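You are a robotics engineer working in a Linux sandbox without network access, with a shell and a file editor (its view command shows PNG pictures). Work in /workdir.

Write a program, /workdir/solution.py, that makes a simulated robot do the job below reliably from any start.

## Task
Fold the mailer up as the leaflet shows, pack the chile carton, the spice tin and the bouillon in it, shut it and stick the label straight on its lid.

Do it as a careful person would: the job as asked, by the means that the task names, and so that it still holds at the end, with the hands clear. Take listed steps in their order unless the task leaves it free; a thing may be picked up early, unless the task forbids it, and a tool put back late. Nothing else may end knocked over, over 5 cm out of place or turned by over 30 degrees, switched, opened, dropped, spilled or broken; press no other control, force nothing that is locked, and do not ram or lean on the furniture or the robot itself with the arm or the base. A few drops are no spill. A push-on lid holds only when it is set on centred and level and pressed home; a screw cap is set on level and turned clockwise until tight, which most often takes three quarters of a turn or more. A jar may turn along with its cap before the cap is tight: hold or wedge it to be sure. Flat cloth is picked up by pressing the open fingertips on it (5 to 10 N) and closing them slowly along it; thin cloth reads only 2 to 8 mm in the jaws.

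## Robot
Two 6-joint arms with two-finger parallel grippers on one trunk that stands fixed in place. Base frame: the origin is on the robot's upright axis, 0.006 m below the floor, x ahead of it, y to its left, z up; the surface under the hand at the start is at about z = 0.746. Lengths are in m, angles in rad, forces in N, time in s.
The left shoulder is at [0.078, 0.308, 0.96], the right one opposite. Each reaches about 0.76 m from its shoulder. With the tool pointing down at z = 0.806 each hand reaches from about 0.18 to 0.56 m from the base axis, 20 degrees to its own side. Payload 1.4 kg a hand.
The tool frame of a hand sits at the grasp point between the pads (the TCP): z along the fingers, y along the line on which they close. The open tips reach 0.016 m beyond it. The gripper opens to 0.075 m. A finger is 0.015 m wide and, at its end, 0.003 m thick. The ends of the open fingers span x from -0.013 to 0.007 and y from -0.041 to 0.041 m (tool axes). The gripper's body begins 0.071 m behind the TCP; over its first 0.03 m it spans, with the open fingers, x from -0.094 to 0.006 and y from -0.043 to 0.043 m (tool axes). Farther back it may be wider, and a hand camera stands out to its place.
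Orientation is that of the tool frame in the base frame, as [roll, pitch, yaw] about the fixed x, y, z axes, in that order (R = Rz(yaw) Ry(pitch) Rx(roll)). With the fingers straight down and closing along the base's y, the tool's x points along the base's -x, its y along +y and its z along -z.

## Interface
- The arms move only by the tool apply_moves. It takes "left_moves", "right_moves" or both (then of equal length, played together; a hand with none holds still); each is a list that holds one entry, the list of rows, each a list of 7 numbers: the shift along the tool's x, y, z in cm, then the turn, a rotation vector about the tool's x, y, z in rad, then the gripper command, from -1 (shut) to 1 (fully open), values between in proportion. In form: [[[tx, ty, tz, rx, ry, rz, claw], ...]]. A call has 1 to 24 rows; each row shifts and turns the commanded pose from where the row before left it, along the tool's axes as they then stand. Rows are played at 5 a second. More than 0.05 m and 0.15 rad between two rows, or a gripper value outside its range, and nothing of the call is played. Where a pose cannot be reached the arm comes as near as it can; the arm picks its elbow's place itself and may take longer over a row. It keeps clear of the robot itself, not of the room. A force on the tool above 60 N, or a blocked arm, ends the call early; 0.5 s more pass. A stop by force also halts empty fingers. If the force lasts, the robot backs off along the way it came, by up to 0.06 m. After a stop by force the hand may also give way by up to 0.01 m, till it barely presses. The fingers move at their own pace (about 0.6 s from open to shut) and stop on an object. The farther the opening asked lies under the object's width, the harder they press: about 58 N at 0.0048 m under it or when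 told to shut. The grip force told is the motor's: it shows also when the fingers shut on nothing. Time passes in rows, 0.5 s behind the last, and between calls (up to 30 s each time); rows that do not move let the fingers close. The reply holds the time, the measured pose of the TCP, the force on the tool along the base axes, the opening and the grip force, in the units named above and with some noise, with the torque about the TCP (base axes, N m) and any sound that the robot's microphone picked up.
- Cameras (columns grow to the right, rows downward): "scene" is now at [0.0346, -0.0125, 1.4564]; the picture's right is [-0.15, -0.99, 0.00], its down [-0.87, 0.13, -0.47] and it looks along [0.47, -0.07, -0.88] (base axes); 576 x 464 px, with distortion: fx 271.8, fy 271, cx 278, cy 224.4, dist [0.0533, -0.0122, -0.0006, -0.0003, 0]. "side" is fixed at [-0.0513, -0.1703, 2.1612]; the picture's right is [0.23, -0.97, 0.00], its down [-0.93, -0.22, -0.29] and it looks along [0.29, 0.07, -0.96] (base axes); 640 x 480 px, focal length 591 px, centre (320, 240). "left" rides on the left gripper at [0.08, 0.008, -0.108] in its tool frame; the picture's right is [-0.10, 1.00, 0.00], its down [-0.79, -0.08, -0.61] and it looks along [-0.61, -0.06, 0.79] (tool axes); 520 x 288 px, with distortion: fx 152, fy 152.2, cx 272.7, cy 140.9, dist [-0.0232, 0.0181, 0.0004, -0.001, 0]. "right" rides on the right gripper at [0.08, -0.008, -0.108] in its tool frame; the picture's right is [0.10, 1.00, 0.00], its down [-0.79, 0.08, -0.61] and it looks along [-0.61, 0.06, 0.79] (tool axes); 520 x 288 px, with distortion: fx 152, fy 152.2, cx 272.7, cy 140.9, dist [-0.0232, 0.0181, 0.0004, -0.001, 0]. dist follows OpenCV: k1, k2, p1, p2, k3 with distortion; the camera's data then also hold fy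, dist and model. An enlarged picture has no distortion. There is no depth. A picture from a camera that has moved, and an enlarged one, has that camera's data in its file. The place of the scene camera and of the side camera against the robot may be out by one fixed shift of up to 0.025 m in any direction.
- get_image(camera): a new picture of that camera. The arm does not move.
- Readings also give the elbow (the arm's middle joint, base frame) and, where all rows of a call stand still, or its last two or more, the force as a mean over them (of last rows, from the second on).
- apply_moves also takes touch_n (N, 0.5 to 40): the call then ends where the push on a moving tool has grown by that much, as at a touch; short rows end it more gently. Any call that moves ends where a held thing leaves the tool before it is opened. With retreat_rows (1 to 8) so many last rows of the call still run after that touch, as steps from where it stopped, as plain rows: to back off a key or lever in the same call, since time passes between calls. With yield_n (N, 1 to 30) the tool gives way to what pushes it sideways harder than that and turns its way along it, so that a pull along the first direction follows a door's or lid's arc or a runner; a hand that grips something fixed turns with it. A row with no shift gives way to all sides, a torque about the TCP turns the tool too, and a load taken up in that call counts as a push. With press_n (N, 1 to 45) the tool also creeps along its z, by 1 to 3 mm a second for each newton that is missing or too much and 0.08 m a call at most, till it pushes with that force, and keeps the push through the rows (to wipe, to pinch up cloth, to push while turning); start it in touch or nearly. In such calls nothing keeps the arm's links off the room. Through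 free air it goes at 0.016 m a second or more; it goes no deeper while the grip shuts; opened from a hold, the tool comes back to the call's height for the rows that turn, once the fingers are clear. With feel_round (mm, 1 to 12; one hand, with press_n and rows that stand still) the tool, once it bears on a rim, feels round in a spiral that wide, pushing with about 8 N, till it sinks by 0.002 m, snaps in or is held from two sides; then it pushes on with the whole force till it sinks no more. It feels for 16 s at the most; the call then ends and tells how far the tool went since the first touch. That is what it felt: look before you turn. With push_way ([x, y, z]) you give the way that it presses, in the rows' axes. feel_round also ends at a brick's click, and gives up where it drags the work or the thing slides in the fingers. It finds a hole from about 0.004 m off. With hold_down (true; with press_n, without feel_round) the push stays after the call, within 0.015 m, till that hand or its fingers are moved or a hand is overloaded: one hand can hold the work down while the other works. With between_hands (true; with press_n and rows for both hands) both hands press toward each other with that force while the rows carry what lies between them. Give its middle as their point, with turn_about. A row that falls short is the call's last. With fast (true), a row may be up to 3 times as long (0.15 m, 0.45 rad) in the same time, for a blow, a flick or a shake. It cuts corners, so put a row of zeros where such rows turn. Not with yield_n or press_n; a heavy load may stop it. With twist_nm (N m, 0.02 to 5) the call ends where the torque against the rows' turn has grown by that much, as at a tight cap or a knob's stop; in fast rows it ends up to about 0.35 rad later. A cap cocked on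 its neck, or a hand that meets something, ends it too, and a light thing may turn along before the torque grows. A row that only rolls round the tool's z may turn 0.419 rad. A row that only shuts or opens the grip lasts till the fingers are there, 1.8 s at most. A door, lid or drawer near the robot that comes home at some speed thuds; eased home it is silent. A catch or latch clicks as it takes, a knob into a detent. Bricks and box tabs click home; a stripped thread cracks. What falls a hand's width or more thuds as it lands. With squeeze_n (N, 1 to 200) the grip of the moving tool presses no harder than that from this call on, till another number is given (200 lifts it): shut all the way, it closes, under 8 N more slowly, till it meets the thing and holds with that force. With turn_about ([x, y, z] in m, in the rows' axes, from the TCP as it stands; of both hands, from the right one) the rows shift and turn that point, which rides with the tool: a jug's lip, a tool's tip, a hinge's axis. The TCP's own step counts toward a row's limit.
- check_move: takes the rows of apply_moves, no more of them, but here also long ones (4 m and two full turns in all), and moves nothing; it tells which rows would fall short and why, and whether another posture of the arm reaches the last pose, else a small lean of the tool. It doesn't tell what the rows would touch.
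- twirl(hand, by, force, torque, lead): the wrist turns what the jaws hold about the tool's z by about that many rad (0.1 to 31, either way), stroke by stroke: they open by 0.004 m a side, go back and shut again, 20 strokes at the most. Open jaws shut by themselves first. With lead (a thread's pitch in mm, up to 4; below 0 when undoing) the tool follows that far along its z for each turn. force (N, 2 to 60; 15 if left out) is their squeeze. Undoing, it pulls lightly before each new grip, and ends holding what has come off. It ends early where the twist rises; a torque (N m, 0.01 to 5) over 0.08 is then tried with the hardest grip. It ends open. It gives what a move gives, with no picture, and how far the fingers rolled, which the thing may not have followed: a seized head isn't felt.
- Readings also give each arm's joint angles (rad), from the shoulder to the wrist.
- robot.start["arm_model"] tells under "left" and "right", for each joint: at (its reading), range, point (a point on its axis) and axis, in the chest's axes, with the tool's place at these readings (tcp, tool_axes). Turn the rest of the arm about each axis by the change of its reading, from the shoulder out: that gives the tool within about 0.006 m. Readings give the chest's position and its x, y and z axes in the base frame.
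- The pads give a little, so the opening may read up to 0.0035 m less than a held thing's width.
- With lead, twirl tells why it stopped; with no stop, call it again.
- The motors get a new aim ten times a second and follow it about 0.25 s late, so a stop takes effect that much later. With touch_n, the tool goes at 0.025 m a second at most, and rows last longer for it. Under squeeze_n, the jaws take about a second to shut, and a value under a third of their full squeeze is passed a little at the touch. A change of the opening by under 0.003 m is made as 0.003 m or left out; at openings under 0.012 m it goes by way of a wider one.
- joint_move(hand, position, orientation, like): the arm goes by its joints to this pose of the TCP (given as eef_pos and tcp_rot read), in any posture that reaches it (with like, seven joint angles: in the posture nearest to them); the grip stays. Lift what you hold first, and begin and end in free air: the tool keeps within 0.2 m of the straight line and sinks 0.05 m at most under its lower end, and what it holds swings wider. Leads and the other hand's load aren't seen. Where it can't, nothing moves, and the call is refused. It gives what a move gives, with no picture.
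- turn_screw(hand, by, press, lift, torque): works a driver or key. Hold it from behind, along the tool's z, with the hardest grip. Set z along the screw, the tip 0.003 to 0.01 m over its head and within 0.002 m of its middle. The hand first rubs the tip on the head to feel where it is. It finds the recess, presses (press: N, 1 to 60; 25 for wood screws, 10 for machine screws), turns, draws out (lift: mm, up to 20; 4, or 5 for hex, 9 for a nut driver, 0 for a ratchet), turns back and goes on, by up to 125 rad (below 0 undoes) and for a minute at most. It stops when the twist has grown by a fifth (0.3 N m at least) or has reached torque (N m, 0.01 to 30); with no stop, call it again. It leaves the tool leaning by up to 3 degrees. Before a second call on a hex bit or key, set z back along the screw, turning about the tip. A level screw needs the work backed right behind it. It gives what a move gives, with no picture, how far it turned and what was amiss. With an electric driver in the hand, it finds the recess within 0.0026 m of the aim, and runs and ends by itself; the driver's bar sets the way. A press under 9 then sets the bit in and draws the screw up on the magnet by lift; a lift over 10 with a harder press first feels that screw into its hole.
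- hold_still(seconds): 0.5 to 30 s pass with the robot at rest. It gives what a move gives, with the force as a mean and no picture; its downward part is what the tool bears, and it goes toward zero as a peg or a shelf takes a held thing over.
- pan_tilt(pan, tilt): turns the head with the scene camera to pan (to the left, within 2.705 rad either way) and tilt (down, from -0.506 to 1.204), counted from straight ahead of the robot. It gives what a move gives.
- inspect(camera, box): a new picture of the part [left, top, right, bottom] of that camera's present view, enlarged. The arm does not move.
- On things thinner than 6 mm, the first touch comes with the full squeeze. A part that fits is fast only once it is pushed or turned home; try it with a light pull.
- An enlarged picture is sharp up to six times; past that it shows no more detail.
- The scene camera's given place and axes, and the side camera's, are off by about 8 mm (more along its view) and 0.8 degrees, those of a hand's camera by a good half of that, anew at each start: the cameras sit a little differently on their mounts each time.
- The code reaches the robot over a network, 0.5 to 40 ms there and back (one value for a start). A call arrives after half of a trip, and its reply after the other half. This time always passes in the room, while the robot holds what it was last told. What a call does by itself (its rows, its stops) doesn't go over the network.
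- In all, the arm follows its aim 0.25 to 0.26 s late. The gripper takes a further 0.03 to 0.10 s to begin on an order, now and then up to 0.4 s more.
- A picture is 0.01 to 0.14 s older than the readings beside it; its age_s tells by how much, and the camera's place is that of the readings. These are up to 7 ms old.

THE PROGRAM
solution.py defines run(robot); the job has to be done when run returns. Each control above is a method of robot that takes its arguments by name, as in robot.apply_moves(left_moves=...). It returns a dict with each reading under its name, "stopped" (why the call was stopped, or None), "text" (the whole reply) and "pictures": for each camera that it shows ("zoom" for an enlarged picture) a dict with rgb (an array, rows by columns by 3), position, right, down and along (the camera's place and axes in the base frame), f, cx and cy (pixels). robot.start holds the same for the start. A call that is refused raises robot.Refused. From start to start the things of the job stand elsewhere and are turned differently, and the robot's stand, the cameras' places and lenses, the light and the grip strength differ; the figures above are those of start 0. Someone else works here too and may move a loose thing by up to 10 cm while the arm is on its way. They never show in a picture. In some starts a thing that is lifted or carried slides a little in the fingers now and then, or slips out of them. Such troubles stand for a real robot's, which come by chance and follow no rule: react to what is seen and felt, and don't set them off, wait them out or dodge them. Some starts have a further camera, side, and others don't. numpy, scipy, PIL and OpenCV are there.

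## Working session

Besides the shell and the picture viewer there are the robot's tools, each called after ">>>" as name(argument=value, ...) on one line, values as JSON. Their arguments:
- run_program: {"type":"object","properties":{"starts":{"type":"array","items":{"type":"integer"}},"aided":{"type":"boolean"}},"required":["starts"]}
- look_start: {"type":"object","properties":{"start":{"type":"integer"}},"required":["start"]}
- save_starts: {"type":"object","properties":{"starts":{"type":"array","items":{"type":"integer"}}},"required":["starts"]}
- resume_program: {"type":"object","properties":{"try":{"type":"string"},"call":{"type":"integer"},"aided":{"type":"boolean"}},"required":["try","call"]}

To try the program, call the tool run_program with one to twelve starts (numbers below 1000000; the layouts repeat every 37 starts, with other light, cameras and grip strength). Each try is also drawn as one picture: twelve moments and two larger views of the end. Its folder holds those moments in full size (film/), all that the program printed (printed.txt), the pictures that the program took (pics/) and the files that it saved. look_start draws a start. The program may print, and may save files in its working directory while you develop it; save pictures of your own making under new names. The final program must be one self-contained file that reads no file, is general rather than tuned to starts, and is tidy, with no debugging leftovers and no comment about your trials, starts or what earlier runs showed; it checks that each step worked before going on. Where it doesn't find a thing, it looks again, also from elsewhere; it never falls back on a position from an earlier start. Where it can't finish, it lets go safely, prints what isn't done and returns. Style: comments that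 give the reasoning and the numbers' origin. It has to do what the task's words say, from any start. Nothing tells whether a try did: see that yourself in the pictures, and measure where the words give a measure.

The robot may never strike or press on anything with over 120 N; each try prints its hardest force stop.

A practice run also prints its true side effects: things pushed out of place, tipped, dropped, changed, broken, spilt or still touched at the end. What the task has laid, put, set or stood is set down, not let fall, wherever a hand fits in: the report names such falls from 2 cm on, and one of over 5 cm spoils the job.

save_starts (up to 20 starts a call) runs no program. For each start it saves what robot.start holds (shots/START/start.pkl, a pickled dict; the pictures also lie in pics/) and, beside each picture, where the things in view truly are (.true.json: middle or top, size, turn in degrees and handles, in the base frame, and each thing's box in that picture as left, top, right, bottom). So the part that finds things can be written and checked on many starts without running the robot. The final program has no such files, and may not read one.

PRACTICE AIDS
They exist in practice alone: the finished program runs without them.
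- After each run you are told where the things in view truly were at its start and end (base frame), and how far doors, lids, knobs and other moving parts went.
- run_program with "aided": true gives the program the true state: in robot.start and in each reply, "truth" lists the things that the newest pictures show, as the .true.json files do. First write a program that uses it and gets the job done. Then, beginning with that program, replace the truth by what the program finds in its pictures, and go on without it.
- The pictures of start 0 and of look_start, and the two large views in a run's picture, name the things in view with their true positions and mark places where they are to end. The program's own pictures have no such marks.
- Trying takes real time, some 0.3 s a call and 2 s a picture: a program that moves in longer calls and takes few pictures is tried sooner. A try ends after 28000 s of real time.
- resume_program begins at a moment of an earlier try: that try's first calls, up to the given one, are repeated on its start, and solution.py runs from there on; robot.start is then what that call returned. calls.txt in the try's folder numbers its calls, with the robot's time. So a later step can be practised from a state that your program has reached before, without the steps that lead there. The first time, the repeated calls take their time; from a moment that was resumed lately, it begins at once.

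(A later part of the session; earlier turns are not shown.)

>>> run_program(starts=[70,65,73,75,80,81,82,83,84,85,86,87], aided=true)

```text
start 70: the program ran to its end; ended at 1750 s after 970 calls; force stops 0; side effects: none; picture: runs/103_start70/film.png
truly, at the start (base frame, m): mailer middle [0.257, 0.107, 0.747], turned -87.0 degrees; chile carton middle [0.297, 0.569, 0.754], turned -107.0 degrees; mailer inside top [0.261, 0.107, 0.748], turned -87.0 degrees; spice tin middle [0.222, 0.402, 0.754], turned -85.0 degrees; bouillon middle [0.3, -0.209, 0.753], turned 1.0 degrees; label middle [0.448, -0.101, 0.821], turned -102.0 degrees; mailer left inner wall middle [0.247, 0.311, 0.747], turned to 0.0 degrees (shut 90.0, open 0.0); mailer left wall top middle [0.249, 0.277, 0.747], turned to 0.0 degrees (shut 90.0, open 0.0); mailer left outer wall middle [0.25, 0.242, 0.747], turned to 0.0 degrees (shut 90.0, open 0.0); mailer left back ear middle [0.347, 0.241, 0.747], turned to 0.0 degrees (shut 90.0, open 0.0); mailer left front ear middle [0.154, 0.232, 0.747], turned to -0.0 degrees (shut 90.0, open 0.0); mailer left lid wing middle [0.447, 0.232, 0.747], turned to 0.0 degrees (shut 90.0, open 0.0); mailer right inner wall middle [0.267, -0.097, 0.747], turned to 0.0 degrees (shut 90.0, open 0.0); label feeder middle [0.481, -0.108, 0.783], turned -102.0 degrees; mailer back wall middle [0.355, 0.112, 0.747], turned to -0.0 degrees (shut 90.0, open 0.0); mailer right wall top middle [0.265, -0.063, 0.747], turned to 0.0 degrees (shut 90.0, open 0.0)
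truly, at the end (base frame, m): mailer middle [0.394, 0.134, 0.747], turned -89.0 degrees; chile carton middle [0.399, 0.188, 0.757], turned -178.0 degrees; mailer inside top [0.398, 0.134, 0.748], turned -89.0 degrees; spice tin middle [0.4, 0.138, 0.757], turned -179.0 degrees; bouillon middle [0.404, 0.079, 0.756], turned 0.0 degrees; label middle [0.448, -0.101, 0.821], turned -102.0 degrees; mailer left wall top middle [0.392, 0.234, 0.811], turned to 81.0 degrees (shut 90.0, open 0.0); mailer left front ear middle [0.355, 0.233, 0.778], turned to 89.6 degrees (shut 90.0, open 0.0); mailer left lid wing middle [0.389, 0.226, 0.795], turned to 89.3 degrees (shut 90.0, open 0.0); mailer left outer wall middle [0.392, 0.237, 0.779], turned to 89.6 degrees (shut 90.0, open 0.0); mailer left inner wall middle [0.392, 0.23, 0.78], turned to 98.2 degrees (shut 90.0, open 0.0); mailer left back ear middle [0.428, 0.235, 0.777], turned to 89.6 degrees (shut 90.0, open 0.0); mailer tuck flap middle [0.331, 0.133, 0.797], turned to 96.3 degrees (shut 90.0, open 0.0); mailer lid middle [0.395, 0.134, 0.818], turned to 82.2 degrees (shut 90.0, open 0.0); mailer front wall middle [0.327, 0.132, 0.778], turned to 89.4 degrees (shut 90.0, open 0.0); mailer back wall middle [0.46, 0.135, 0.779], turned to 91.0 degrees (shut 90.0, open 0.0)
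truly, parts that move: mailer left inner wall turns from 90 (shut) to 0 (open) degrees: 0 at the start, -1.7 to 108.7 on the way, 98.2 at the end; mailer left wall top turns from 90 (shut) to 0 (open) degrees: 0 at the start, 0 to 98.4 on the way, 81 at the end; mailer left outer wall turns from 90 (shut) to 0 (open) degrees: 0 at the start, -0.1 to 90.9 on the way, 89.6 at the end; mailer left back ear turns from 90 (shut) to 0 (open) degrees: 0 at the start, -13.3 to 155.4 on the way, 89.6 at the end; mailer left front ear turns from 90 (shut) to 0 (open) degrees: -0 at the start, -13.3 to 169 on the way, 89.6 at the end; mailer left lid wing turns from 90 (shut) to 0 (open) degrees: 0 at the start, 0 to 154.1 on the way, 89.3 at the end; mailer right inner wall turns from 90 (shut) to 0 (open) degrees: 0 at the start, 0 to 110 on the way, 98.8 at the end; mailer back wall turns from 90 (shut) to 0 (open) degrees: -0 at the start, -0 to 97.5 on the way, 91 at the end

start 65: the program ran to its end; ended at 1514 s after 795 calls; force stops 0; side effects: none; picture: runs/103_start65/film.png
truly, at the start (base frame, m): mailer middle [0.306, -0.034, 0.732], turned -51.0 degrees; chile carton middle [0.315, 0.368, 0.739], turned 85.0 degrees; mailer inside top [0.309, -0.031, 0.733], turned -51.0 degrees; spice tin middle [0.229, 0.258, 0.739], turned 162.0 degrees; bouillon middle [0.24, -0.261, 0.738], turned -97.0 degrees; label middle [0.425, -0.355, 0.806], turned -48.0 degrees; mailer right front ear middle [0.312, -0.196, 0.732], turned to -0.0 degrees (shut 90.0, open 0.0); mailer right outer wall middle [0.391, -0.139, 0.732], turned to 0.0 degrees (shut 90.0, open 0.0); mailer right wall top middle [0.413, -0.166, 0.732], turned to 0.0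 degrees (shut 90.0, open 0.0); mailer right inner wall middle [0.434, -0.193, 0.732], turned to 0.0 degrees (shut 90.0, open 0.0); label feeder middle [0.449, -0.333, 0.768], turned -48.0 degrees; mailer left outer wall middle [0.222, 0.071, 0.732], turned to 0.0 degrees (shut 90.0, open 0.0); mailer left wall top middle [0.2, 0.098, 0.732], turned to 0.0 degrees (shut 90.0, open 0.0); mailer left back ear middle [0.3, 0.128, 0.732], turned to 0.0 degrees (shut 90.0, open 0.0); mailer front wall middle [0.23, -0.095, 0.732], turned to 0.0 degrees (shut 90.0, open 0.0); mailer left inner wall middle [0.178, 0.125, 0.732], turned to 0.0 degrees (shut 90.0, open 0.0)
truly, at the end (base frame, m): mailer middle [0.385, -0.007, 0.732], turned -79.0 degrees; chile carton middle [0.38, 0.047, 0.742], turned 9.0 degrees; mailer inside top [0.389, -0.006, 0.733], turned -79.0 degrees; spice tin middle [0.398, -0.005, 0.742], turned -171.0 degrees; bouillon middle [0.404, -0.06, 0.741], turned -174.0 degrees; label middle [0.389, -0.03, 0.795], turned -77.0 degrees; label feeder middle [0.449, -0.333, 0.768], turned -48.0 degrees; mailer right wall top middle [0.404, -0.105, 0.796], turned to 80.8 degrees (shut 90.0, open 0.0); mailer right front ear middle [0.368, -0.112, 0.763], turned to 89.6 degrees (shut 90.0, open 0.0); mailer left wall top middle [0.366, 0.092, 0.796], turned to 80.1 degrees (shut 90.0, open 0.0); mailer right outer wall middle [0.405, -0.108, 0.764], turned to 89.6 degrees (shut 90.0, open 0.0); mailer right inner wall middle [0.404, -0.101, 0.765], turned to 98.4 degrees (shut 90.0, open 0.0); mailer right lid wing middle [0.402, -0.097, 0.769], turned to 89.1 degrees (shut 90.0, open 0.0); mailer left outer wall middle [0.365, 0.095, 0.764], turned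 to 89.6 degrees (shut 90.0, open 0.0); mailer left front ear middle [0.329, 0.085, 0.763], turned to 89.6 degrees (shut 90.0, open 0.0); mailer left inner wall middle [0.366, 0.088, 0.765], turned to 99.2 degrees (shut 90.0, open 0.0)
truly, parts that move: mailer right front ear turns from 90 (shut) to 0 (open) degrees: -0 at the start, -26.1 to 156.3 on the way, 89.6 at the end; mailer right outer wall turns from 90 (shut) to 0 (open) degrees: 0 at the start, -0.1 to 90.4 on the way, 89.6 at the end; mailer right wall top turns from 90 (shut) to 0 (open) degrees: 0 at the start, 0 to 98.4 on the way, 80.8 at the end; mailer right inner wall turns from 90 (shut) to 0 (open) degrees: 0 at the start, 0 to 110.5 on the way, 98.4 at the end; mailer left outer wall turns from 90 (shut) to 0 (open) degrees: 0 at the start, -0.2 to 90.4 on the way, 89.6 at the end; mailer left wall top turns from 90 (shut) to 0 (open) degrees: 0 at the start, 0 to 98.2 on the way, 80.1 at the end; mailer left back ear turns from 90 (shut) to 0 (open) degrees: 0 at the start, -24.3 to 155.6 on the way, 89.6 at the end; mailer front wall turns from 90 (shut) to 0 (open) degrees: 0 at the start, 0 to 145.7 on the way, 89.3 at the end

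start 73: the program ran to its end; ended at 1475 s after 740 calls; force stops 0; side effects: none; picture: runs/103_start73/film.png
truly, at the start (base frame, m): mailer middle [0.363, 0.06, 0.742], turned -86.0 degrees; chile carton middle [0.309, 0.491, 0.75], turned 40.0 degrees; mailer inside top [0.367, 0.06, 0.744], turned -86.0 degrees; spice tin middle [0.334, 0.353, 0.749], turned -178.0 degrees; bouillon middle [0.344, -0.306, 0.749], turned -44.0 degrees; label middle [0.478, -0.368, 0.816], turned -69.0 degrees; mailer right front ear middle [0.276, -0.077, 0.742], turned to -0.0 degrees (shut 90.0, open 0.0); mailer left outer wall middle [0.353, 0.194, 0.742], turned to 0.0 degrees (shut 90.0, open 0.0); mailer left wall top middle [0.351, 0.229, 0.742], turned to 0.0 degrees (shut 90.0, open 0.0); mailer left inner wall middle [0.348, 0.263, 0.742], turned to 0.0 degrees (shut 90.0, open 0.0); mailer left front ear middle [0.257, 0.182, 0.742], turned to -0.0 degrees (shut 90.0, open 0.0); mailer right outer wall middle [0.373, -0.075, 0.742], turned to 0.0 degrees (shut 90.0, open 0.0); mailer right wall top middle [0.376, -0.11, 0.742], turned to 0.0 degrees (shut 90.0, open 0.0); mailer left back ear middle [0.45, 0.196, 0.742], turned to 0.0 degrees (shut 90.0, open 0.0); mailer front wall middle [0.266, 0.052, 0.742], turned to 0.0 degrees (shut 90.0, open 0.0); mailer right inner wall middle [0.378, -0.144, 0.742], turned to 0.0 degrees (shut 90.0, open 0.0)
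truly, at the end (base frame, m): mailer middle [0.391, 0.015, 0.742], turned -88.0 degrees; chile carton middle [0.393, 0.071, 0.753], turned 3.0 degrees; mailer inside top [0.395, 0.015, 0.744], turned -88.0 degrees; spice tin middle [0.397, 0.018, 0.752], turned -179.0 degrees; bouillon middle [0.403, -0.045, 0.752], turned 1.0 degrees; label middle [0.395, -0.005, 0.805], turned -88.0 degrees; label feeder middle [0.509, -0.357, 0.778], turned -69.0 degrees; mailer left wall top middle [0.387, 0.115, 0.806], turned to 80.1 degrees (shut 90.0, open 0.0); mailer right wall top middle [0.395, -0.085, 0.806], turned to 79.4 degrees (shut 90.0, open 0.0); mailer left front ear middle [0.35, 0.113, 0.773], turned to 89.6 degrees (shut 90.0, open 0.0); mailer left outer wall middle [0.387, 0.118, 0.774], turned to 89.6 degrees (shut 90.0, open 0.0); mailer right front ear middle [0.358, -0.087, 0.773], turned to 89.6 degrees (shut 90.0, open 0.0); mailer left inner wall middle [0.387, 0.111, 0.775], turned to 99.1 degrees (shut 90.0, open 0.0); mailer left lid wing middle [0.387, 0.107, 0.779], turned to 89.8 degrees (shut 90.0, open 0.0); mailer right outer wall middle [0.395, -0.089, 0.774], turned to 89.7 degrees (shut 90.0, open 0.0); mailer right inner wall middle [0.394, -0.082, 0.776], turned to 99.8 degrees (shut 90.0, open 0.0)
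truly, parts that move: mailer right front ear turns from 90 (shut) to 0 (open) degrees: -0 at the start, -27.9 to 157 on the way, 89.6 at the end; mailer left outer wall turns from 90 (shut) to 0 (open) degrees: 0 at the start, -0.3 to 90.4 on the way, 89.6 at the end; mailer left wall top turns from 90 (shut) to 0 (open) degrees: 0 at the start, 0 to 98.4 on the way, 80.1 at the end; mailer left inner wall turns from 90 (shut) to 0 (open) degrees: 0 at the start, 0 to 108.6 on the way, 99.1 at the end; mailer left front ear turns from 90 (shut) to 0 (open) degrees: -0 at the start, -27.9 to 166.5 on the way, 89.6 at the end; mailer right outer wall turns from 90 (shut) to 0 (open) degrees: 0 at the start, 0 to 90.4 on the way, 89.7 at the end; mailer right wall top turns from 90 (shut) to 0 (open) degrees: 0 at the start, 0 to 97.8 on the way, 79.4 at the end; mailer left back ear turns from 90 (shut) to 0 (open) degrees: 0 at the start, -24.7 to 156.4 on the way, 89.6 at the end

start 75: the program ran to its end; ended at 1401 s after 749 calls; force stops 0; side effects: none; picture: runs/103_start75/film.png
truly, at the start (base frame, m): mailer middle [0.351, 0.022, 0.744], turned -116.0 degrees; chile carton middle [0.589, 0.367, 0.752], turned -75.0 degrees; mailer inside top [0.355, 0.021, 0.746], turned -116.0 degrees; spice tin middle [0.375, 0.31, 0.751], turned 1.0 degrees; bouillon middle [0.383, -0.323, 0.751], turned -140.0 degrees; label middle [0.541, -0.413, 0.818], turned -105.0 degrees; mailer right outer wall middle [0.291, -0.099, 0.744], turned to 0.0 degrees (shut 90.0, open 0.0); mailer right wall top middle [0.276, -0.13, 0.744], turned to 0.0 degrees (shut 90.0, open 0.0); mailer right back ear middle [0.38, -0.137, 0.744], turned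 to 0.0 degrees (shut 90.0, open 0.0); mailer right inner wall middle [0.261, -0.161, 0.744], turned to 0.0 degrees (shut 90.0, open 0.0); mailer right front ear middle [0.207, -0.051, 0.744], turned to -0.0 degrees (shut 90.0, open 0.0); mailer back wall middle [0.439, -0.021, 0.744], turned to -0.0 degrees (shut 90.0, open 0.0); mailer front wall middle [0.263, 0.066, 0.744], turned to 0.0 degrees (shut 90.0, open 0.0); mailer left front ear middle [0.321, 0.182, 0.744], turned to -0.0 degrees (shut 90.0, open 0.0); mailer left outer wall middle [0.411, 0.144, 0.744], turned to 0.0 degrees (shut 90.0, open 0.0); mailer right lid wing middle [0.476, -0.168, 0.744], turned to 0.0 degrees (shut 90.0, open 0.0)
truly, at the end (base frame, m): mailer middle [0.397, 0.007, 0.744], turned -86.0 degrees; chile carton middle [0.393, 0.055, 0.755], turned 11.0 degrees; mailer inside top [0.401, 0.008, 0.746], turned -86.0 degrees; spice tin middle [0.413, 0.009, 0.754], turned 10.0 degrees; bouillon middle [0.42, -0.045, 0.754], turned 180.0 degrees; label middle [0.403, -0.013, 0.807], turned -86.0 degrees; mailer left wall top middle [0.39, 0.107, 0.808], turned to 82.7 degrees (shut 90.0, open 0.0); mailer right wall top middle [0.404, -0.093, 0.808], turned to 81.9 degrees (shut 90.0, open 0.0); mailer left front ear middle [0.353, 0.105, 0.775], turned to 89.6 degrees (shut 90.0, open 0.0); mailer right front ear middle [0.367, -0.095, 0.775], turned to 89.6 degrees (shut 90.0, open 0.0); mailer left outer wall middle [0.389, 0.111, 0.776], turned to 89.6 degrees (shut 90.0, open 0.0); mailer right outer wall middle [0.404, -0.096, 0.776], turned to 89.6 degrees (shut 90.0, open 0.0); mailer left inner wall middle [0.39, 0.104, 0.777], turned to 96.6 degrees (shut 90.0,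 open 0.0); label feeder middle [0.572, -0.422, 0.78], turned -105.0 degrees; mailer left lid wing middle [0.39, 0.099, 0.782], turned to 90.0 degrees (shut 90.0, open 0.0); mailer right inner wall middle [0.403, -0.089, 0.777], turned to 97.4 degrees (shut 90.0, open 0.0)
truly, parts that move: mailer right outer wall turns from 90 (shut) to 0 (open) degrees: 0 at the start, -0.1 to 90.5 on the way, 89.6 at the end; mailer right wall top turns from 90 (shut) to 0 (open) degrees: 0 at the start, -0.1 to 97.9 on the way, 81.9 at the end; mailer right back ear turns from 90 (shut) to 0 (open) degrees: 0 at the start, -13.2 to 155.1 on the way, 89.6 at the end; mailer right inner wall turns from 90 (shut) to 0 (open) degrees: 0 at the start, 0 to 109.8 on the way, 97.4 at the end; mailer right front ear turns from 90 (shut) to 0 (open) degrees: -0 at the start, -26.2 to 158.8 on the way, 89.6 at the end; mailer back wall turns from 90 (shut) to 0 (open) degrees: -0 at the start, -0 to 142.3 on the way, 91.1 at the end; mailer front wall turns from 90 (shut) to 0 (open) degrees: 0 at the start, 0 to 145.8 on the way, 89.3 at the end; mailer left front ear turns from 90 (shut) to 0 (open) degrees: -0 at the start, -26.2 to 164.8 on the way, 89.6 at the end

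start 80: the program ran to its end; ended at 1369 s after 736 calls; force stops 0; side effects: none; picture: runs/103_start80/film.png
truly, at the start (base frame, m): mailer middle [0.342, -0.028, 0.736], turned -97.0 degrees; chile carton middle [0.58, 0.225, 0.744], turned 132.0 degrees; mailer inside top [0.346, -0.029, 0.738], turned -97.0 degrees; spice tin middle [0.355, 0.407, 0.743], turned 123.0 degrees; bouillon middle [0.559, -0.257, 0.743], turned -155.0 degrees; label middle [0.518, -0.376, 0.81], turned -121.0 degrees; mailer right wall top middle [0.321, -0.197, 0.736], turned to 0.0 degrees (shut 90.0, open 0.0); mailer right inner wall middle [0.317, -0.231, 0.736], turned to 0.0 degrees (shut 90.0, open 0.0); mailer right outer wall middle [0.325, -0.162, 0.736], turned to 0.0 degrees (shut 90.0, open 0.0); mailer right back ear middle [0.422, -0.169, 0.736], turned to 0.0 degrees (shut 90.0, open 0.0); mailer right front ear middle [0.23, -0.145, 0.736], turned to -0.0 degrees (shut 90.0, open 0.0); mailer right lid wing middle [0.522, -0.167, 0.736], turned to 0.0 degrees (shut 90.0, open 0.0); mailer back wall middle [0.439, -0.041, 0.736], turned to -0.0 degrees (shut 90.0, open 0.0); mailer front wall middle [0.245, -0.016, 0.736], turned to 0.0 degrees (shut 90.0, open 0.0); mailer lid middle [0.535, -0.053, 0.736], turned to -0.0 degrees (shut 90.0, open 0.0); label feeder middle [0.547, -0.393, 0.772], turned -121.0 degrees
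truly, at the end (base frame, m): mailer middle [0.381, 0.055, 0.736], turned -89.0 degrees; chile carton middle [0.382, 0.11, 0.747], turned -178.0 degrees; mailer inside top [0.385, 0.055, 0.738], turned -89.0 degrees; spice tin middle [0.381, 0.055, 0.746], turned -178.0 degrees; bouillon middle [0.386, -0.004, 0.746], turned -177.0 degrees; label middle [0.386, 0.036, 0.799], turned -88.0 degrees; mailer left wall top middle [0.378, 0.155, 0.8], turned to 80.8 degrees (shut 90.0, open 0.0); mailer left front ear middle [0.342, 0.154, 0.767], turned to 89.6 degrees (shut 90.0, open 0.0); mailer left outer wall middle [0.378, 0.158, 0.768], turned to 89.6 degrees (shut 90.0, open 0.0); mailer left inner wall middle [0.378, 0.151, 0.769], turned to 98.5 degrees (shut 90.0, open 0.0); mailer left lid wing middle [0.379, 0.146, 0.773], turned to 90.4 degrees (shut 90.0, open 0.0); mailer left back ear middle [0.415, 0.155, 0.766], turned to 89.6 degrees (shut 90.0, open 0.0); label feeder middle [0.547, -0.393, 0.772], turned -121.0 degrees; mailer right wall top middle [0.383, -0.046, 0.8], turned to 80.7 degrees (shut 90.0, open 0.0); mailer right front ear middle [0.346, -0.046, 0.767], turned to 89.6 degrees (shut 90.0, open 0.0); mailer lid middle [0.381, 0.055, 0.797], turned to 91.4 degrees (shut 90.0, open 0.0)
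truly, parts that move: mailer right wall top turns from 90 (shut) to 0 (open) degrees: 0 at the start, 0 to 98.4 on the way, 80.7 at the end; mailer right inner wall turns from 90 (shut) to 0 (open) degrees: 0 at the start, 0 to 109.9 on the way, 98.6 at the end; mailer right outer wall turns from 90 (shut) to 0 (open) degrees: 0 at the start, -0.1 to 90.5 on the way, 89.6 at the end; mailer right back ear turns from 90 (shut) to 0 (open) degrees: 0 at the start, -20.9 to 145.2 on the way, 89.6 at the end; mailer right front ear turns from 90 (shut) to 0 (open) degrees: -0 at the start, -15 to 160.6 on the way, 89.6 at the end; mailer right lid wing turns from 90 (shut) to 0 (open) degrees: 0 at the start, 0 to 151.2 on the way, 89.4 at the end; mailer back wall turns from 90 (shut) to 0 (open) degrees: -0 at the start, -0 to 142.8 on the way, 90.7 at the end; mailer front wall turns from 90 (shut) to 0 (open) degrees: 0 at the start, 0 to 142.1 on the way, 89.7 at the end

start 81: the program ran to its end; ended at 1438 s after 769 calls; force stops 0; side effects: none; picture: runs/103_start81/film.png
truly, at the start (base frame, m): mailer middle [0.356, -0.106, 0.733], turned -80.0 degrees; chile carton middle [0.309, 0.293, 0.74], turned 145.0 degrees; mailer inside top [0.36, -0.106, 0.734], turned -80.0 degrees; spice tin middle [0.391, 0.2, 0.74], turned -5.0 degrees; bouillon middle [0.332, -0.421, 0.739], turned -73.0 degrees; label middle [0.453, -0.48, 0.806], turned -96.0 degrees; mailer left front ear middle [0.238, 0.005, 0.733], turned to -0.0 degrees (shut 90.0, open 0.0); mailer left outer wall middle [0.333, 0.027, 0.733], turned to 0.0 degrees (shut 90.0, open 0.0); mailer left wall top middle [0.327, 0.061, 0.733], turned to 0.0 degrees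 (shut 90.0, open 0.0); mailer left inner wall middle [0.321, 0.095, 0.733], turned to 0.0 degrees (shut 90.0, open 0.0); mailer front wall middle [0.259, -0.123, 0.733], turned to 0.0 degrees (shut 90.0, open 0.0); mailer left back ear middle [0.429, 0.038, 0.733], turned to 0.0 degrees (shut 90.0, open 0.0); mailer right front ear middle [0.282, -0.251, 0.733], turned to -0.0 degrees (shut 90.0, open 0.0); mailer right outer wall middle [0.379, -0.239, 0.733], turned to 0.0 degrees (shut 90.0, open 0.0); mailer right wall top middle [0.385, -0.274, 0.733], turned to 0.0 degrees (shut 90.0, open 0.0); mailer back wall middle [0.452, -0.09, 0.733], turned to -0.0 degrees (shut 90.0, open 0.0)
truly, at the end (base frame, m): mailer middle [0.388, 0.015, 0.733], turned -93.0 degrees; chile carton middle [0.395, 0.07, 0.743], turned 176.0 degrees; mailer inside top [0.392, 0.014, 0.734], turned -93.0 degrees; spice tin middle [0.393, 0.012, 0.743], turned -3.0 degrees; bouillon middle [0.393, -0.045, 0.742], turned -3.0 degrees; label middle [0.391, 0.0, 0.795], turned -94.0 degrees; label feeder middle [0.485, -0.483, 0.769], turned -96.0 degrees; mailer left wall top middle [0.393, 0.115, 0.797], turned to 79.7 degrees (shut 90.0, open 0.0); mailer left front ear middle [0.356, 0.117, 0.764], turned to 89.6 degrees (shut 90.0, open 0.0); mailer left outer wall middle [0.394, 0.118, 0.765], turned to 89.7 degrees (shut 90.0, open 0.0); mailer left inner wall middle [0.393, 0.111, 0.766], turned to 99.6 degrees (shut 90.0, open 0.0); mailer left lid wing middle [0.393, 0.107, 0.77], turned to 89.1 degrees (shut 90.0, open 0.0); mailer right wall top middle [0.383, -0.085, 0.797], turned to 79.6 degrees (shut 90.0, open 0.0); mailer left back ear middle [0.429, 0.113, 0.763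], turned to 89.6 degrees (shut 90.0, open 0.0); mailer right front ear middle [0.346, -0.083, 0.764], turned to 89.6 degrees (shut 90.0, open 0.0); mailer right outer wall middle [0.383, -0.089, 0.765], turned to 89.7 degrees (shut 90.0, open 0.0)
truly, parts that move: mailer left front ear turns from 90 (shut) to 0 (open) degrees: -0 at the start, -23.3 to 163.2 on the way, 89.6 at the end; mailer left outer wall turns from 90 (shut) to 0 (open) degrees: 0 at the start, 0 to 90.4 on the way, 89.7 at the end; mailer left wall top turns from 90 (shut) to 0 (open) degrees: 0 at the start, 0 to 98.1 on the way, 79.7 at the end; mailer left inner wall turns from 90 (shut) to 0 (open) degrees: 0 at the start, 0 to 104.2 on the way, 99.6 at the end; mailer front wall turns from 90 (shut) to 0 (open) degrees: 0 at the start, 0 to 144.7 on the way, 89.2 at the end; mailer left back ear turns from 90 (shut) to 0 (open) degrees: 0 at the start, -23.2 to 153.7 on the way, 89.6 at the end; mailer right front ear turns from 90 (shut) to 0 (open) degrees: -0 at the start, -23.3 to 160.5 on the way, 89.6 at the end; mailer right outer wall turns from 90 (shut) to 0 (open) degrees: 0 at the start, -0.1 to 90.5 on the way, 89.7 at the end

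start 82: the program ran to its end; ended at 1496 s after 819 calls; force stops 0; side effects: kit cubes broken; picture: runs/103_start82/film.png
truly, at the start (base frame, m): mailer middle [0.338, 0.047, 0.747], turned -93.0 degrees; chile carton middle [0.56, 0.256, 0.755], turned -10.0 degrees; mailer inside top [0.342, 0.047, 0.749], turned -93.0 degrees; spice tin middle [0.43, 0.361, 0.754], turned -42.0 degrees; bouillon middle [0.234, -0.297, 0.754], turned 14.0 degrees; label middle [0.494, -0.244, 0.821], turned -65.0 degrees; mailer right outer wall middle [0.331, -0.088, 0.747], turned to 0.0 degrees (shut 90.0, open 0.0); mailer right wall top middle [0.329, -0.123, 0.747], turned to 0.0 degrees (shut 90.0, open 0.0); mailer right inner wall middle [0.328, -0.157, 0.747], turned to 0.0 degrees (shut 90.0, open 0.0); mailer left outer wall middle [0.345, 0.182, 0.747], turned to 0.0 degrees (shut 90.0, open 0.0); mailer left front ear middle [0.248, 0.181, 0.747], turned to -0.0 degrees (shut 90.0, open 0.0); mailer right front ear middle [0.235, -0.078, 0.747], turned to -0.0 degrees (shut 90.0, open 0.0); mailer left wall top middle [0.346, 0.217, 0.747], turned to 0.0 degrees (shut 90.0, open 0.0); mailer front wall middle [0.24, 0.052, 0.747], turned to 0.0 degrees (shut 90.0, open 0.0); mailer right back ear middle [0.428, -0.087, 0.747], turned to 0.0 degrees (shut 90.0, open 0.0); mailer left inner wall middle [0.348, 0.251, 0.747], turned to 0.0 degrees (shut 90.0, open 0.0)
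truly, at the end (base frame, m): mailer middle [0.378, 0.047, 0.747], turned -88.0 degrees; chile carton middle [0.38, 0.101, 0.758], turned 3.0 degrees; mailer inside top [0.382, 0.048, 0.749], turned -88.0 degrees; spice tin middle [0.384, 0.047, 0.757], turned 2.0 degrees; bouillon middle [0.399, -0.01, 0.757], turned 1.0 degrees; label middle [0.384, 0.03, 0.81], turned -88.0 degrees; mailer left wall top middle [0.375, 0.148, 0.811], turned to 80.9 degrees (shut 90.0, open 0.0); mailer left front ear middle [0.338, 0.146, 0.778], turned to 89.6 degrees (shut 90.0, open 0.0); mailer left outer wall middle [0.375, 0.151, 0.779], turned to 89.6 degrees (shut 90.0, open 0.0); mailer left inner wall middle [0.375, 0.144, 0.78], turned to 98.4 degrees (shut 90.0, open 0.0); mailer left lid wing middle [0.375, 0.139, 0.784], turned to 91.9 degrees (shut 90.0, open 0.0); mailer left back ear middle [0.411, 0.149, 0.777], turned to 89.6 degrees (shut 90.0, open 0.0); label feeder middle [0.524, -0.23, 0.783], turned -65.0 degrees; mailer lid middle [0.379, 0.047, 0.808], turned to 91.1 degrees (shut 90.0, open 0.0); mailer front wall middle [0.311, 0.045, 0.778], turned to 89.5 degrees (shut 90.0, open 0.0); mailer tuck flap middle [0.314, 0.045, 0.777], turned to 88.5 degrees (shut 90.0, open 0.0)
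truly, parts that move: mailer right outer wall turns from 90 (shut) to 0 (open) degrees: 0 at the start, -0.4 to 90.5 on the way, 89.6 at the end; mailer right wall top turns from 90 (shut) to 0 (open) degrees: 0 at the start, 0 to 97.8 on the way, 80.5 at the end; mailer right inner wall turns from 90 (shut) to 0 (open) degrees: 0 at the start, 0 to 110 on the way, 98.8 at the end; mailer left outer wall turns from 90 (shut) to 0 (open) degrees: 0 at the start, -0.1 to 90.4 on the way, 89.6 at the end; mailer left front ear turns from 90 (shut) to 0 (open) degrees: -0 at the start, -27.9 to 167.5 on the way, 89.6 at the end; mailer right front ear turns from 90 (shut) to 0 (open) degrees: -0 at the start, -27.9 to 159.9 on the way, 89.6 at the end; mailer left wall top turns from 90 (shut) to 0 (open) degrees: 0 at the start, 0 to 99.2 on the way, 80.9 at the end; mailer front wall turns from 90 (shut) to 0 (open) degrees: 0 at the start, 0 to 146.8 on the way, 89.5 at the end

start 83: the program ran to its end; ended at 1464 s after 767 calls; force stops 0; side effects: none; picture: runs/103_start83/film.png
truly, at the start (base frame, m): mailer middle [0.329, 0.009, 0.742], turned -109.0 degrees; chile carton middle [0.361, 0.333, 0.749], turned -97.0 degrees; mailer inside top [0.332, 0.008, 0.743], turned -109.0 degrees; spice tin middle [0.556, 0.405, 0.749], turned 26.0 degrees; bouillon middle [0.366, -0.309, 0.748], turned 11.0 degrees; label middle [0.469, -0.352, 0.816], turned -92.0 degrees; mailer left inner wall middle [0.394, 0.203, 0.742], turned to 0.0 degrees (shut 90.0, open 0.0); mailer left wall top middle [0.383, 0.17, 0.742], turned to 0.0 degrees (shut 90.0, open 0.0); mailer right outer wall middle [0.286, -0.119, 0.742], turned to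 0.0 degrees (shut 90.0, open 0.0); mailer right front ear middle [0.196, -0.083, 0.742], turned to -0.0 degrees (shut 90.0, open 0.0); mailer left front ear middle [0.278, 0.163, 0.742], turned to -0.0 degrees (shut 90.0, open 0.0); mailer left outer wall middle [0.372, 0.137, 0.742], turned to 0.0 degrees (shut 90.0, open 0.0); mailer right wall top middle [0.275, -0.152, 0.742], turned to 0.0 degrees (shut 90.0, open 0.0); mailer right inner wall middle [0.264, -0.184, 0.742], turned to 0.0 degrees (shut 90.0, open 0.0); mailer front wall middle [0.236, 0.04, 0.742], turned to 0.0 degrees (shut 90.0, open 0.0); mailer right back ear middle [0.379, -0.144, 0.742], turned to 0.0 degrees (shut 90.0, open 0.0)
truly, at the end (base frame, m): mailer middle [0.396, -0.004, 0.742], turned -90.0 degrees; chile carton middle [0.408, 0.048, 0.752], turned -180.0 degrees; mailer inside top [0.4, -0.004, 0.743], turned -90.0 degrees; spice tin middle [0.404, -0.006, 0.752], turned -1.0 degrees; bouillon middle [0.415, -0.065, 0.751], turned 0.0 degrees; label middle [0.403, -0.021, 0.805], turned -90.0 degrees; label feeder middle [0.502, -0.353, 0.778], turned -92.0 degrees; mailer left wall top middle [0.396, 0.096, 0.806], turned to 80.9 degrees (shut 90.0, open 0.0); mailer left front ear middle [0.359, 0.096, 0.773], turned to 89.6 degrees (shut 90.0, open 0.0); mailer right wall top middle [0.396, -0.105, 0.806], turned to 81.7 degrees (shut 90.0, open 0.0); mailer left outer wall middle [0.396, 0.099, 0.774], turned to 89.6 degrees (shut 90.0, open 0.0); mailer left inner wall middle [0.396, 0.092, 0.775], turned to 98.4 degrees (shut 90.0, open 0.0); mailer right front ear middle [0.359, -0.104, 0.773], turned to 89.6 degrees (shut 90.0, open 0.0); mailer left lid wing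 middle [0.396, 0.088, 0.779], turned to 90.2 degrees (shut 90.0, open 0.0); mailer right outer wall middle [0.396, -0.108, 0.774], turned to 89.6 degrees (shut 90.0, open 0.0); mailer left back ear middle [0.432, 0.096, 0.772], turned to 89.6 degrees (shut 90.0, open 0.0)
truly, parts that move: mailer left inner wall turns from 90 (shut) to 0 (open) degrees: 0 at the start, 0 to 110 on the way, 98.4 at the end; mailer left wall top turns from 90 (shut) to 0 (open) degrees: 0 at the start, 0 to 98.2 on the way, 80.9 at the end; mailer right outer wall turns from 90 (shut) to 0 (open) degrees: 0 at the start, -0.1 to 90.5 on the way, 89.6 at the end; mailer right front ear turns from 90 (shut) to 0 (open) degrees: -0 at the start, -25.3 to 160.8 on the way, 89.6 at the end; mailer left front ear turns from 90 (shut) to 0 (open) degrees: -0 at the start, -25.3 to 165.6 on the way, 89.6 at the end; mailer left outer wall turns from 90 (shut) to 0 (open) degrees: 0 at the start, -0.1 to 90.4 on the way, 89.6 at the end; mailer right wall top turns from 90 (shut) to 0 (open) degrees: 0 at the start, 0 to 98.7 on the way, 81.7 at the end; mailer right inner wall turns from 90 (shut) to 0 (open) degrees: 0 at the start, 0 to 109.9 on the way, 97.6 at the end

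start 84: the program ran to its end; ended at 1594 s after 879 calls; force stops 0; side effects: none; picture: runs/103_start84/film.png
truly, at the start (base frame, m): mailer middle [0.479, -0.002, 0.749], turned 151.0 degrees; chile carton middle [0.345, 0.25, 0.757], turned -41.0 degrees; mailer inside top [0.477, -0.005, 0.751], turned 151.0 degrees; spice tin middle [0.669, 0.293, 0.756], turned 4.0 degrees; bouillon middle [0.217, -0.362, 0.756], turned 109.0 degrees; label middle [0.385, -0.408, 0.823], turned -105.0 degrees; mailer right lid wing middle [0.282, -0.116, 0.749], turned to 0.0 degrees (shut 90.0, open 0.0); mailer lid middle [0.384, -0.172, 0.749], turned to 0.0 degrees (shut 90.0, open 0.0); mailer tuck flap middle [0.339, -0.253, 0.749], turned to -0.0 degrees (shut 90.0, open 0.0); mailer right back ear middle [0.319, -0.023, 0.749], turned to 0.0 degrees (shut 90.0, open 0.0); mailer back wall middle [0.431, -0.088, 0.749], turned to -0.0 degrees (shut 90.0, open 0.0); mailer left lid wing middle [0.484, -0.229, 0.749], turned to 0.0 degrees (shut 90.0, open 0.0); mailer right outer wall middle [0.361, 0.064, 0.749], turned to 0.0 degrees (shut 90.0, open 0.0); mailer right wall top middle [0.331, 0.081, 0.749], turned to 0.0 degrees (shut 90.0, open 0.0); mailer right inner wall middle [0.301, 0.098, 0.749], turned to 0.0 degrees (shut 90.0, open 0.0); mailer left back ear middle [0.545, -0.15, 0.749], turned to 0.0 degrees (shut 90.0, open 0.0)
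truly, at the end (base frame, m): mailer middle [0.387, 0.044, 0.749], turned -93.0 degrees; chile carton middle [0.393, 0.099, 0.76], turned -2.0 degrees; mailer inside top [0.391, 0.044, 0.751], turned -93.0 degrees; spice tin middle [0.392, 0.041, 0.759], turned -3.0 degrees; bouillon middle [0.4, -0.009, 0.759], turned 178.0 degrees; label middle [0.391, 0.028, 0.812], turned -92.0 degrees; label feeder middle [0.417, -0.417, 0.785], turned -105.0 degrees; mailer left wall top middle [0.392, 0.144, 0.813], turned to 80.4 degrees (shut 90.0, open 0.0); mailer left front ear middle [0.356, 0.146, 0.78], turned to 89.6 degrees (shut 90.0, open 0.0); mailer left outer wall middle [0.393, 0.147, 0.781], turned to 89.6 degrees (shut 90.0, open 0.0); mailer left inner wall middle [0.392, 0.14, 0.783], turned to 98.9 degrees (shut 90.0, open 0.0); mailer left lid wing middle [0.392, 0.136, 0.787], turned to 90.2 degrees (shut 90.0, open 0.0); mailer left back ear middle [0.428, 0.142, 0.779], turned to 89.6 degrees (shut 90.0, open 0.0); mailer right wall top middle [0.382, -0.056, 0.813], turned to 81.6 degrees (shut 90.0, open 0.0); mailer lid middle [0.388, 0.044, 0.81], turned to 91.2 degrees (shut 90.0, open 0.0); mailer front wall middle [0.321, 0.047, 0.781], turned to 89.6 degrees (shut 90.0, open 0.0)
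truly, parts that move: mailer right lid wing turns from 90 (shut) to 0 (open) degrees: 0 at the start, 0 to 157.8 on the way, 93.5 at the end; mailer lid turns from 90 (shut) to 0 (open) degrees: 0 at the start, -8.5 to 91.4 on the way, 91.2 at the end; mailer tuck flap turns from 90 (shut) to 0 (open) degrees: -0 at the start, -0 to 120.6 on the way, 88.3 at the end; mailer right back ear turns from 90 (shut) to 0 (open) degrees: 0 at the start, -14.4 to 149.5 on the way, 89.6 at the end; mailer back wall turns from 90 (shut) to 0 (open) degrees: -0 at the start, -0 to 142.8 on the way, 90.8 at the end; mailer left lid wing turns from 90 (shut) to 0 (open) degrees: 0 at the start, 0 to 152.6 on the way, 90.2 at the end; mailer right outer wall turns from 90 (shut) to 0 (open) degrees: 0 at the start, -0.1 to 90.5 on the way, 89.6 at the end; mailer right wall top turns from 90 (shut) to 0 (open) degrees: 0 at the start, 0 to 97.8 on the way, 81.6 at the end

start 85: the program ran to its end; ended at 1629 s after 847 calls; force stops 0; side effects: none; picture: runs/103_start85/film.png
truly, at the start (base frame, m): mailer middle [0.34, -0.048, 0.747], turned -64.0 degrees; chile carton middle [0.499, 0.279, 0.754], turned -67.0 degrees; mailer inside top [0.344, -0.046, 0.748], turned -64.0 degrees; spice tin middle [0.27, 0.281, 0.754], turned -158.0 degrees; bouillon middle [0.55, -0.428, 0.753], turned -12.0 degrees; label middle [0.738, -0.384, 0.82], turned -74.0 degrees; mailer right front ear middle [0.311, -0.207, 0.747], turned to -0.0 degrees (shut 90.0, open 0.0); mailer right outer wall middle [0.4, -0.169, 0.747], turned to 0.0 degrees (shut 90.0, open 0.0); mailer right wall top middle [0.415, -0.2, 0.747], turned to 0.0 degrees (shut 90.0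, open 0.0); mailer right inner wall middle [0.431, -0.231, 0.747], turned to 0.0 degrees (shut 90.0, open 0.0); mailer left wall top middle [0.265, 0.104, 0.747], turned to 0.0 degrees (shut 90.0, open 0.0); mailer front wall middle [0.253, -0.091, 0.747], turned to 0.0 degrees (shut 90.0, open 0.0); mailer left outer wall middle [0.28, 0.073, 0.747], turned to 0.0 degrees (shut 90.0, open 0.0); mailer left inner wall middle [0.25, 0.135, 0.747], turned to 0.0 degrees (shut 90.0, open 0.0); mailer left front ear middle [0.196, 0.025, 0.747], turned to -0.0 degrees (shut 90.0, open 0.0); mailer right back ear middle [0.484, -0.122, 0.747], turned to 0.0 degrees (shut 90.0, open 0.0)
truly, at the end (base frame, m): mailer middle [0.357, -0.013, 0.747], turned -87.0 degrees; chile carton middle [0.36, 0.042, 0.757], turned 0.0 degrees; mailer inside top [0.361, -0.013, 0.748], turned -87.0 degrees; spice tin middle [0.379, -0.012, 0.757], turned -179.0 degrees; bouillon middle [0.366, -0.071, 0.756], turned 4.0 degrees; label middle [0.363, -0.032, 0.81], turned -86.0 degrees; mailer right wall top middle [0.363, -0.113, 0.81], turned to 81.4 degrees (shut 90.0, open 0.0); mailer right outer wall middle [0.363, -0.117, 0.779], turned to 89.6 degrees (shut 90.0, open 0.0); mailer right inner wall middle [0.363, -0.11, 0.78], turned to 97.8 degrees (shut 90.0, open 0.0); mailer right lid wing middle [0.362, -0.106, 0.784], turned to 89.3 degrees (shut 90.0, open 0.0); mailer left wall top middle [0.351, 0.087, 0.81], turned to 81.6 degrees (shut 90.0, open 0.0); mailer left outer wall middle [0.351, 0.09, 0.779], turned to 89.6 degrees (shut 90.0, open 0.0); mailer left front ear middle [0.314, 0.084, 0.778], turned to 89.6 degrees (shut 90.0, open 0.0); mailer left inner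 wall middle [0.351, 0.083, 0.78], turned to 97.7 degrees (shut 90.0, open 0.0); mailer left lid wing middle [0.351, 0.079, 0.784], turned to 89.7 degrees (shut 90.0, open 0.0); mailer left back ear middle [0.387, 0.089, 0.777], turned to 89.6 degrees (shut 90.0, open 0.0)
truly, parts that move: mailer right front ear turns from 90 (shut) to 0 (open) degrees: -0 at the start, -23.1 to 160.4 on the way, 89.6 at the end; mailer right outer wall turns from 90 (shut) to 0 (open) degrees: 0 at the start, -0.1 to 90.5 on the way, 89.6 at the end; mailer right wall top turns from 90 (shut) to 0 (open) degrees: 0 at the start, 0 to 97.9 on the way, 81.4 at the end; mailer right inner wall turns from 90 (shut) to 0 (open) degrees: 0 at the start, 0 to 109 on the way, 97.8 at the end; mailer left wall top turns from 90 (shut) to 0 (open) degrees: 0 at the start, -0.1 to 98.2 on the way, 81.6 at the end; mailer front wall turns from 90 (shut) to 0 (open) degrees: 0 at the start, 0 to 144.7 on the way, 89.2 at the end; mailer left outer wall turns from 90 (shut) to 0 (open) degrees: 0 at the start, 0 to 90.4 on the way, 89.6 at the end; mailer left inner wall turns from 90 (shut) to 0 (open) degrees: 0 at the start, 0 to 109.2 on the way, 97.7 at the end

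start 86: the program ran to its end; ended at 1634 s after 885 calls; force stops 0; side effects: none; picture: runs/103_start86/film.png
truly, at the start (base frame, m): mailer middle [0.439, 0.187, 0.733], turned 134.0 degrees; chile carton middle [0.329, 0.496, 0.74], turned -8.0 degrees; mailer inside top [0.436, 0.184, 0.734], turned 134.0 degrees; spice tin middle [0.44, 0.47, 0.74], turned 109.0 degrees; bouillon middle [0.371, -0.165, 0.739], turned -34.0 degrees; label middle [0.51, -0.272, 0.806], turned -93.0 degrees; mailer tuck flap middle [0.234, -0.014, 0.733], turned to -0.0 degrees (shut 90.0, open 0.0); mailer lid middle [0.3, 0.051, 0.733], turned to 0.0 degrees (shut 90.0, open 0.0); mailer left lid wing middle [0.38, -0.033, 0.733], turned to 0.0 degrees (shut 90.0, open 0.0); mailer right lid wing middle [0.218, 0.132, 0.733], turned to 0.0 degrees (shut 90.0, open 0.0); mailer back wall middle [0.369, 0.118, 0.733], turned to -0.0 degrees (shut 90.0, open 0.0); mailer left back ear middle [0.461, 0.026, 0.733], turned to 0.0 degrees (shut 90.0, open 0.0); mailer right back ear middle [0.279, 0.212, 0.733], turned to 0.0 degrees (shut 90.0, open 0.0); mailer right inner wall middle [0.296, 0.333, 0.733], turned to 0.0 degrees (shut 90.0, open 0.0); mailer right wall top middle [0.32, 0.308, 0.733], turned to 0.0 degrees (shut 90.0, open 0.0); mailer left outer wall middle [0.534, 0.09, 0.733], turned to 0.0 degrees (shut 90.0, open 0.0)
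truly, at the end (base frame, m): mailer middle [0.377, 0.015, 0.733], turned -89.0 degrees; chile carton middle [0.388, 0.065, 0.743], turned -2.0 degrees; mailer inside top [0.381, 0.015, 0.734], turned -89.0 degrees; spice tin middle [0.378, 0.014, 0.743], turned 178.0 degrees; bouillon middle [0.38, -0.04, 0.742], turned -3.0 degrees; label middle [0.384, -0.003, 0.795], turned -89.0 degrees; label feeder middle [0.543, -0.274, 0.769], turned -93.0 degrees; mailer left wall top middle [0.376, 0.115, 0.796], turned to 81.0 degrees (shut 90.0, open 0.0); mailer right wall top middle [0.378, -0.085, 0.796], turned to 80.7 degrees (shut 90.0, open 0.0); mailer left front ear middle [0.339, 0.114, 0.763], turned to 89.6 degrees (shut 90.0, open 0.0); mailer left outer wall middle [0.376, 0.118, 0.764], turned to 89.6 degrees (shut 90.0, open 0.0); mailer right front ear middle [0.341, -0.086, 0.763], turned to 89.6 degrees (shut 90.0, open 0.0); mailer left inner wall middle [0.376, 0.111, 0.766], turned to 98.3 degrees (shut 90.0, open 0.0); mailer left lid wing middle [0.375, 0.107, 0.77], turned to 89.1 degrees (shut 90.0, open 0.0); mailer right outer wall middle [0.378, -0.089, 0.764], turned to 89.6 degrees (shut 90.0, open 0.0); mailer right inner wall middle [0.378, -0.082, 0.766], turned to 98.6 degrees (shut 90.0, open 0.0)
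truly, parts that move: mailer tuck flap turns from 90 (shut) to 0 (open) degrees: -0 at the start, -0 to 121.9 on the way, 88.7 at the end; mailer lid turns from 90 (shut) to 0 (open) degrees: 0 at the start, -10.9 to 90.9 on the way, 90.9 at the end; mailer left lid wing turns from 90 (shut) to 0 (open) degrees: 0 at the start, 0 to 152.2 on the way, 89.1 at the end; mailer right lid wing turns from 90 (shut) to 0 (open) degrees: 0 at the start, 0 to 148.9 on the way, 89.1 at the end; mailer back wall turns from 90 (shut) to 0 (open) degrees: -0 at the start, -0 to 95 on the way, 91.1 at the end; mailer left back ear turns from 90 (shut) to 0 (open) degrees: 0 at the start, -27 to 154.6 on the way, 89.6 at the end; mailer right back ear turns from 90 (shut) to 0 (open) degrees: 0 at the start, -27 to 143.6 on the way, 89.6 at the end; mailer right inner wall turns from 90 (shut) to 0 (open) degrees: 0 at the start, 0 to 108.6 on the way, 98.6 at the end

start 87: the program ran to its end; ended at 1554 s after 860 calls; force stops 0; side effects: none; picture: runs/103_start87/film.png
truly, at the start (base frame, m): mailer middle [0.395, -0.139, 0.751], turned -71.0 degrees; chile carton middle [0.371, 0.175, 0.759], turned 69.0 degrees; mailer inside top [0.399, -0.137, 0.753], turned -71.0 degrees; spice tin middle [0.559, 0.202, 0.758], turned -110.0 degrees; bouillon middle [0.22, -0.5, 0.758], turned -68.0 degrees; label middle [0.411, -0.495, 0.825], turned -74.0 degrees; mailer left front ear middle [0.262, -0.047, 0.751], turned to -0.0 degrees (shut 90.0, open 0.0); mailer left inner wall middle [0.329, 0.054, 0.751], turned to 0.0 degrees (shut 90.0, open 0.0); mailer left wall top middle [0.34, 0.022, 0.751], turned to 0.0 degrees (shut 90.0, open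 0.0); mailer left outer wall middle [0.351, -0.011, 0.751], turned to 0.0 degrees (shut 90.0, open 0.0); mailer left back ear middle [0.445, 0.016, 0.751], turned to 0.0 degrees (shut 90.0, open 0.0); mailer right front ear middle [0.346, -0.293, 0.751], turned to -0.0 degrees (shut 90.0, open 0.0); mailer front wall middle [0.303, -0.17, 0.751], turned to 0.0 degrees (shut 90.0, open 0.0); mailer right outer wall middle [0.439, -0.266, 0.751], turned to 0.0 degrees (shut 90.0, open 0.0); mailer right wall top middle [0.451, -0.299, 0.751], turned to 0.0 degrees (shut 90.0, open 0.0); mailer right inner wall middle [0.462, -0.332, 0.751], turned to 0.0 degrees (shut 90.0, open 0.0)
truly, at the end (base frame, m): mailer middle [0.386, -0.014, 0.751], turned -77.0 degrees; chile carton middle [0.387, 0.038, 0.762], turned 13.0 degrees; mailer inside top [0.39, -0.013, 0.753], turned -77.0 degrees; spice tin middle [0.395, -0.012, 0.761], turned 14.0 degrees; bouillon middle [0.414, -0.066, 0.761], turned -168.0 degrees; label middle [0.392, -0.028, 0.814], turned -76.0 degrees; label feeder middle [0.443, -0.486, 0.787], turned -74.0 degrees; mailer right wall top middle [0.409, -0.111, 0.815], turned to 79.8 degrees (shut 90.0, open 0.0); mailer right front ear middle [0.373, -0.119, 0.782], turned to 89.6 degrees (shut 90.0, open 0.0); mailer right outer wall middle [0.41, -0.114, 0.783], turned to 89.6 degrees (shut 90.0, open 0.0); mailer right inner wall middle [0.408, -0.108, 0.784], turned to 99.4 degrees (shut 90.0, open 0.0); mailer right lid wing middle [0.407, -0.103, 0.788], turned to 90.5 degrees (shut 90.0, open 0.0); mailer left wall top middle [0.364, 0.084, 0.815], turned to 80.2 degrees (shut 90.0, open 0.0); mailer right back ear middle [0.444, -0.103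, 0.781], turned to 89.6 degrees (shut 90.0, open 0.0); mailer left outer wall middle [0.363, 0.087, 0.783], turned to 89.6 degrees (shut 90.0, open 0.0); mailer left front ear middle [0.328, 0.076, 0.782], turned to 89.6 degrees (shut 90.0, open 0.0)
truly, parts that move: mailer left front ear turns from 90 (shut) to 0 (open) degrees: -0 at the start, -20.7 to 167.4 on the way, 89.6 at the end; mailer left inner wall turns from 90 (shut) to 0 (open) degrees: 0 at the start, 0 to 102.4 on the way, 99 at the end; mailer left wall top turns from 90 (shut) to 0 (open) degrees: 0 at the start, 0 to 99.2 on the way, 80.2 at the end; mailer left outer wall turns from 90 (shut) to 0 (open) degrees: 0 at the start, 0 to 90.4 on the way, 89.6 at the end; mailer left back ear turns from 90 (shut) to 0 (open) degrees: 0 at the start, -17.8 to 155 on the way, 89.6 at the end; mailer right front ear turns from 90 (shut) to 0 (open) degrees: -0 at the start, -20.7 to 160.8 on the way, 89.6 at the end; mailer front wall turns from 90 (shut) to 0 (open) degrees: 0 at the start, 0 to 143.8 on the way, 89.2 at the end; mailer right outer wall turns from 90 (shut) to 0 (open) degrees: 0 at the start, -0.1 to 90.5 on the way, 89.6 at the end
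```

```bash
cd /workdir; for s in 70 65 73 75 80 81 82 83 84 85 86 87; do echo "-- $s"; grep "^>>\|^FAIL" runs/103_start$s/log.txt | cut -c1-150 | uniq -c; done; grep -n "clasp\|grip" runs/103_start82/log.txt | grep " w[45]" | cut -c1-150
```

```text
-- 70
      1 >> While trying to move the spice tin out of the way: out of reach.
      1 >> While trying to move the spice tin out of the way: stopped in row 10 (left hand): the held thing left the tool; the commanded pose is now the measu
      4 >> While trying to fold the front wall: that is out of reach.
      1 >> While trying to fold the front wall: the finger has run ahead and may have slipped off.
      1 >> While trying to move the spice tin out of the way: the spice tin has moved.
      1 >> Trying once more: could not shut the lid.
      1 FAIL Trouble('could not shut the lid') phases:3070 carry_out:2910 shutting:2704 keep_shut:2690 insist:1480
-- 65
      1 >> While trying to fold the front wall: the finger has run ahead and may have slipped off.
      1 >> While trying to pack the spice tin: the spice tin has moved.
-- 73
      1 >> While trying to fold the tuck flap and the right lid wing: that is out of reach.
-- 75
      1 >> While trying to pack the bouillon: the bouillon has moved.
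-- 80
      1 >> While trying to fold the front wall: the finger has run ahead and may have slipped off.
-- 81
-- 82
      1 >> While trying to pack the bouillon: the fingers have missed the bouillon.
-- 83
      1 >> While trying to pack the chile carton: stopped in row 7 (left hand): the held thing left the tool; the commanded pose is now the measured one.
      1 >> While trying to pack the bouillon: stopped in row 8 (right hand): the held thing left the tool; the commanded pose is now the measured one.
-- 84
      1 >> While trying to move the spice tin out of the way: the spice tin has moved.
      1 >> While trying to fold the front wall: the finger has run ahead and may have slipped off.
      1 >> While trying to lift the back wall: the mailer does not look as it should.
-- 85
      1 >> While trying to bring the mailer within reach: a finger has slipped off the edge.
      1 >> While trying to fold the front wall: the finger has run ahead and may have slipped off.
-- 86
      1 >> While trying to fold the front wall: the finger has run ahead and may have slipped off.
      1 >> While trying to pack the spice tin: the spice tin has moved.
-- 87
      1 >> While trying to fold the front wall: the finger has run ahead and may have slipped off.
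      1 >> While trying to pack the bouillon: stopped in row 6 (right hand): the held thing left the tool; the commanded pose is now the measured one.
      1 >> While trying to pack the bouillon: stopped in row 7 (right hand): the held thing left the tool; the commanded pose is now the measured one.
```

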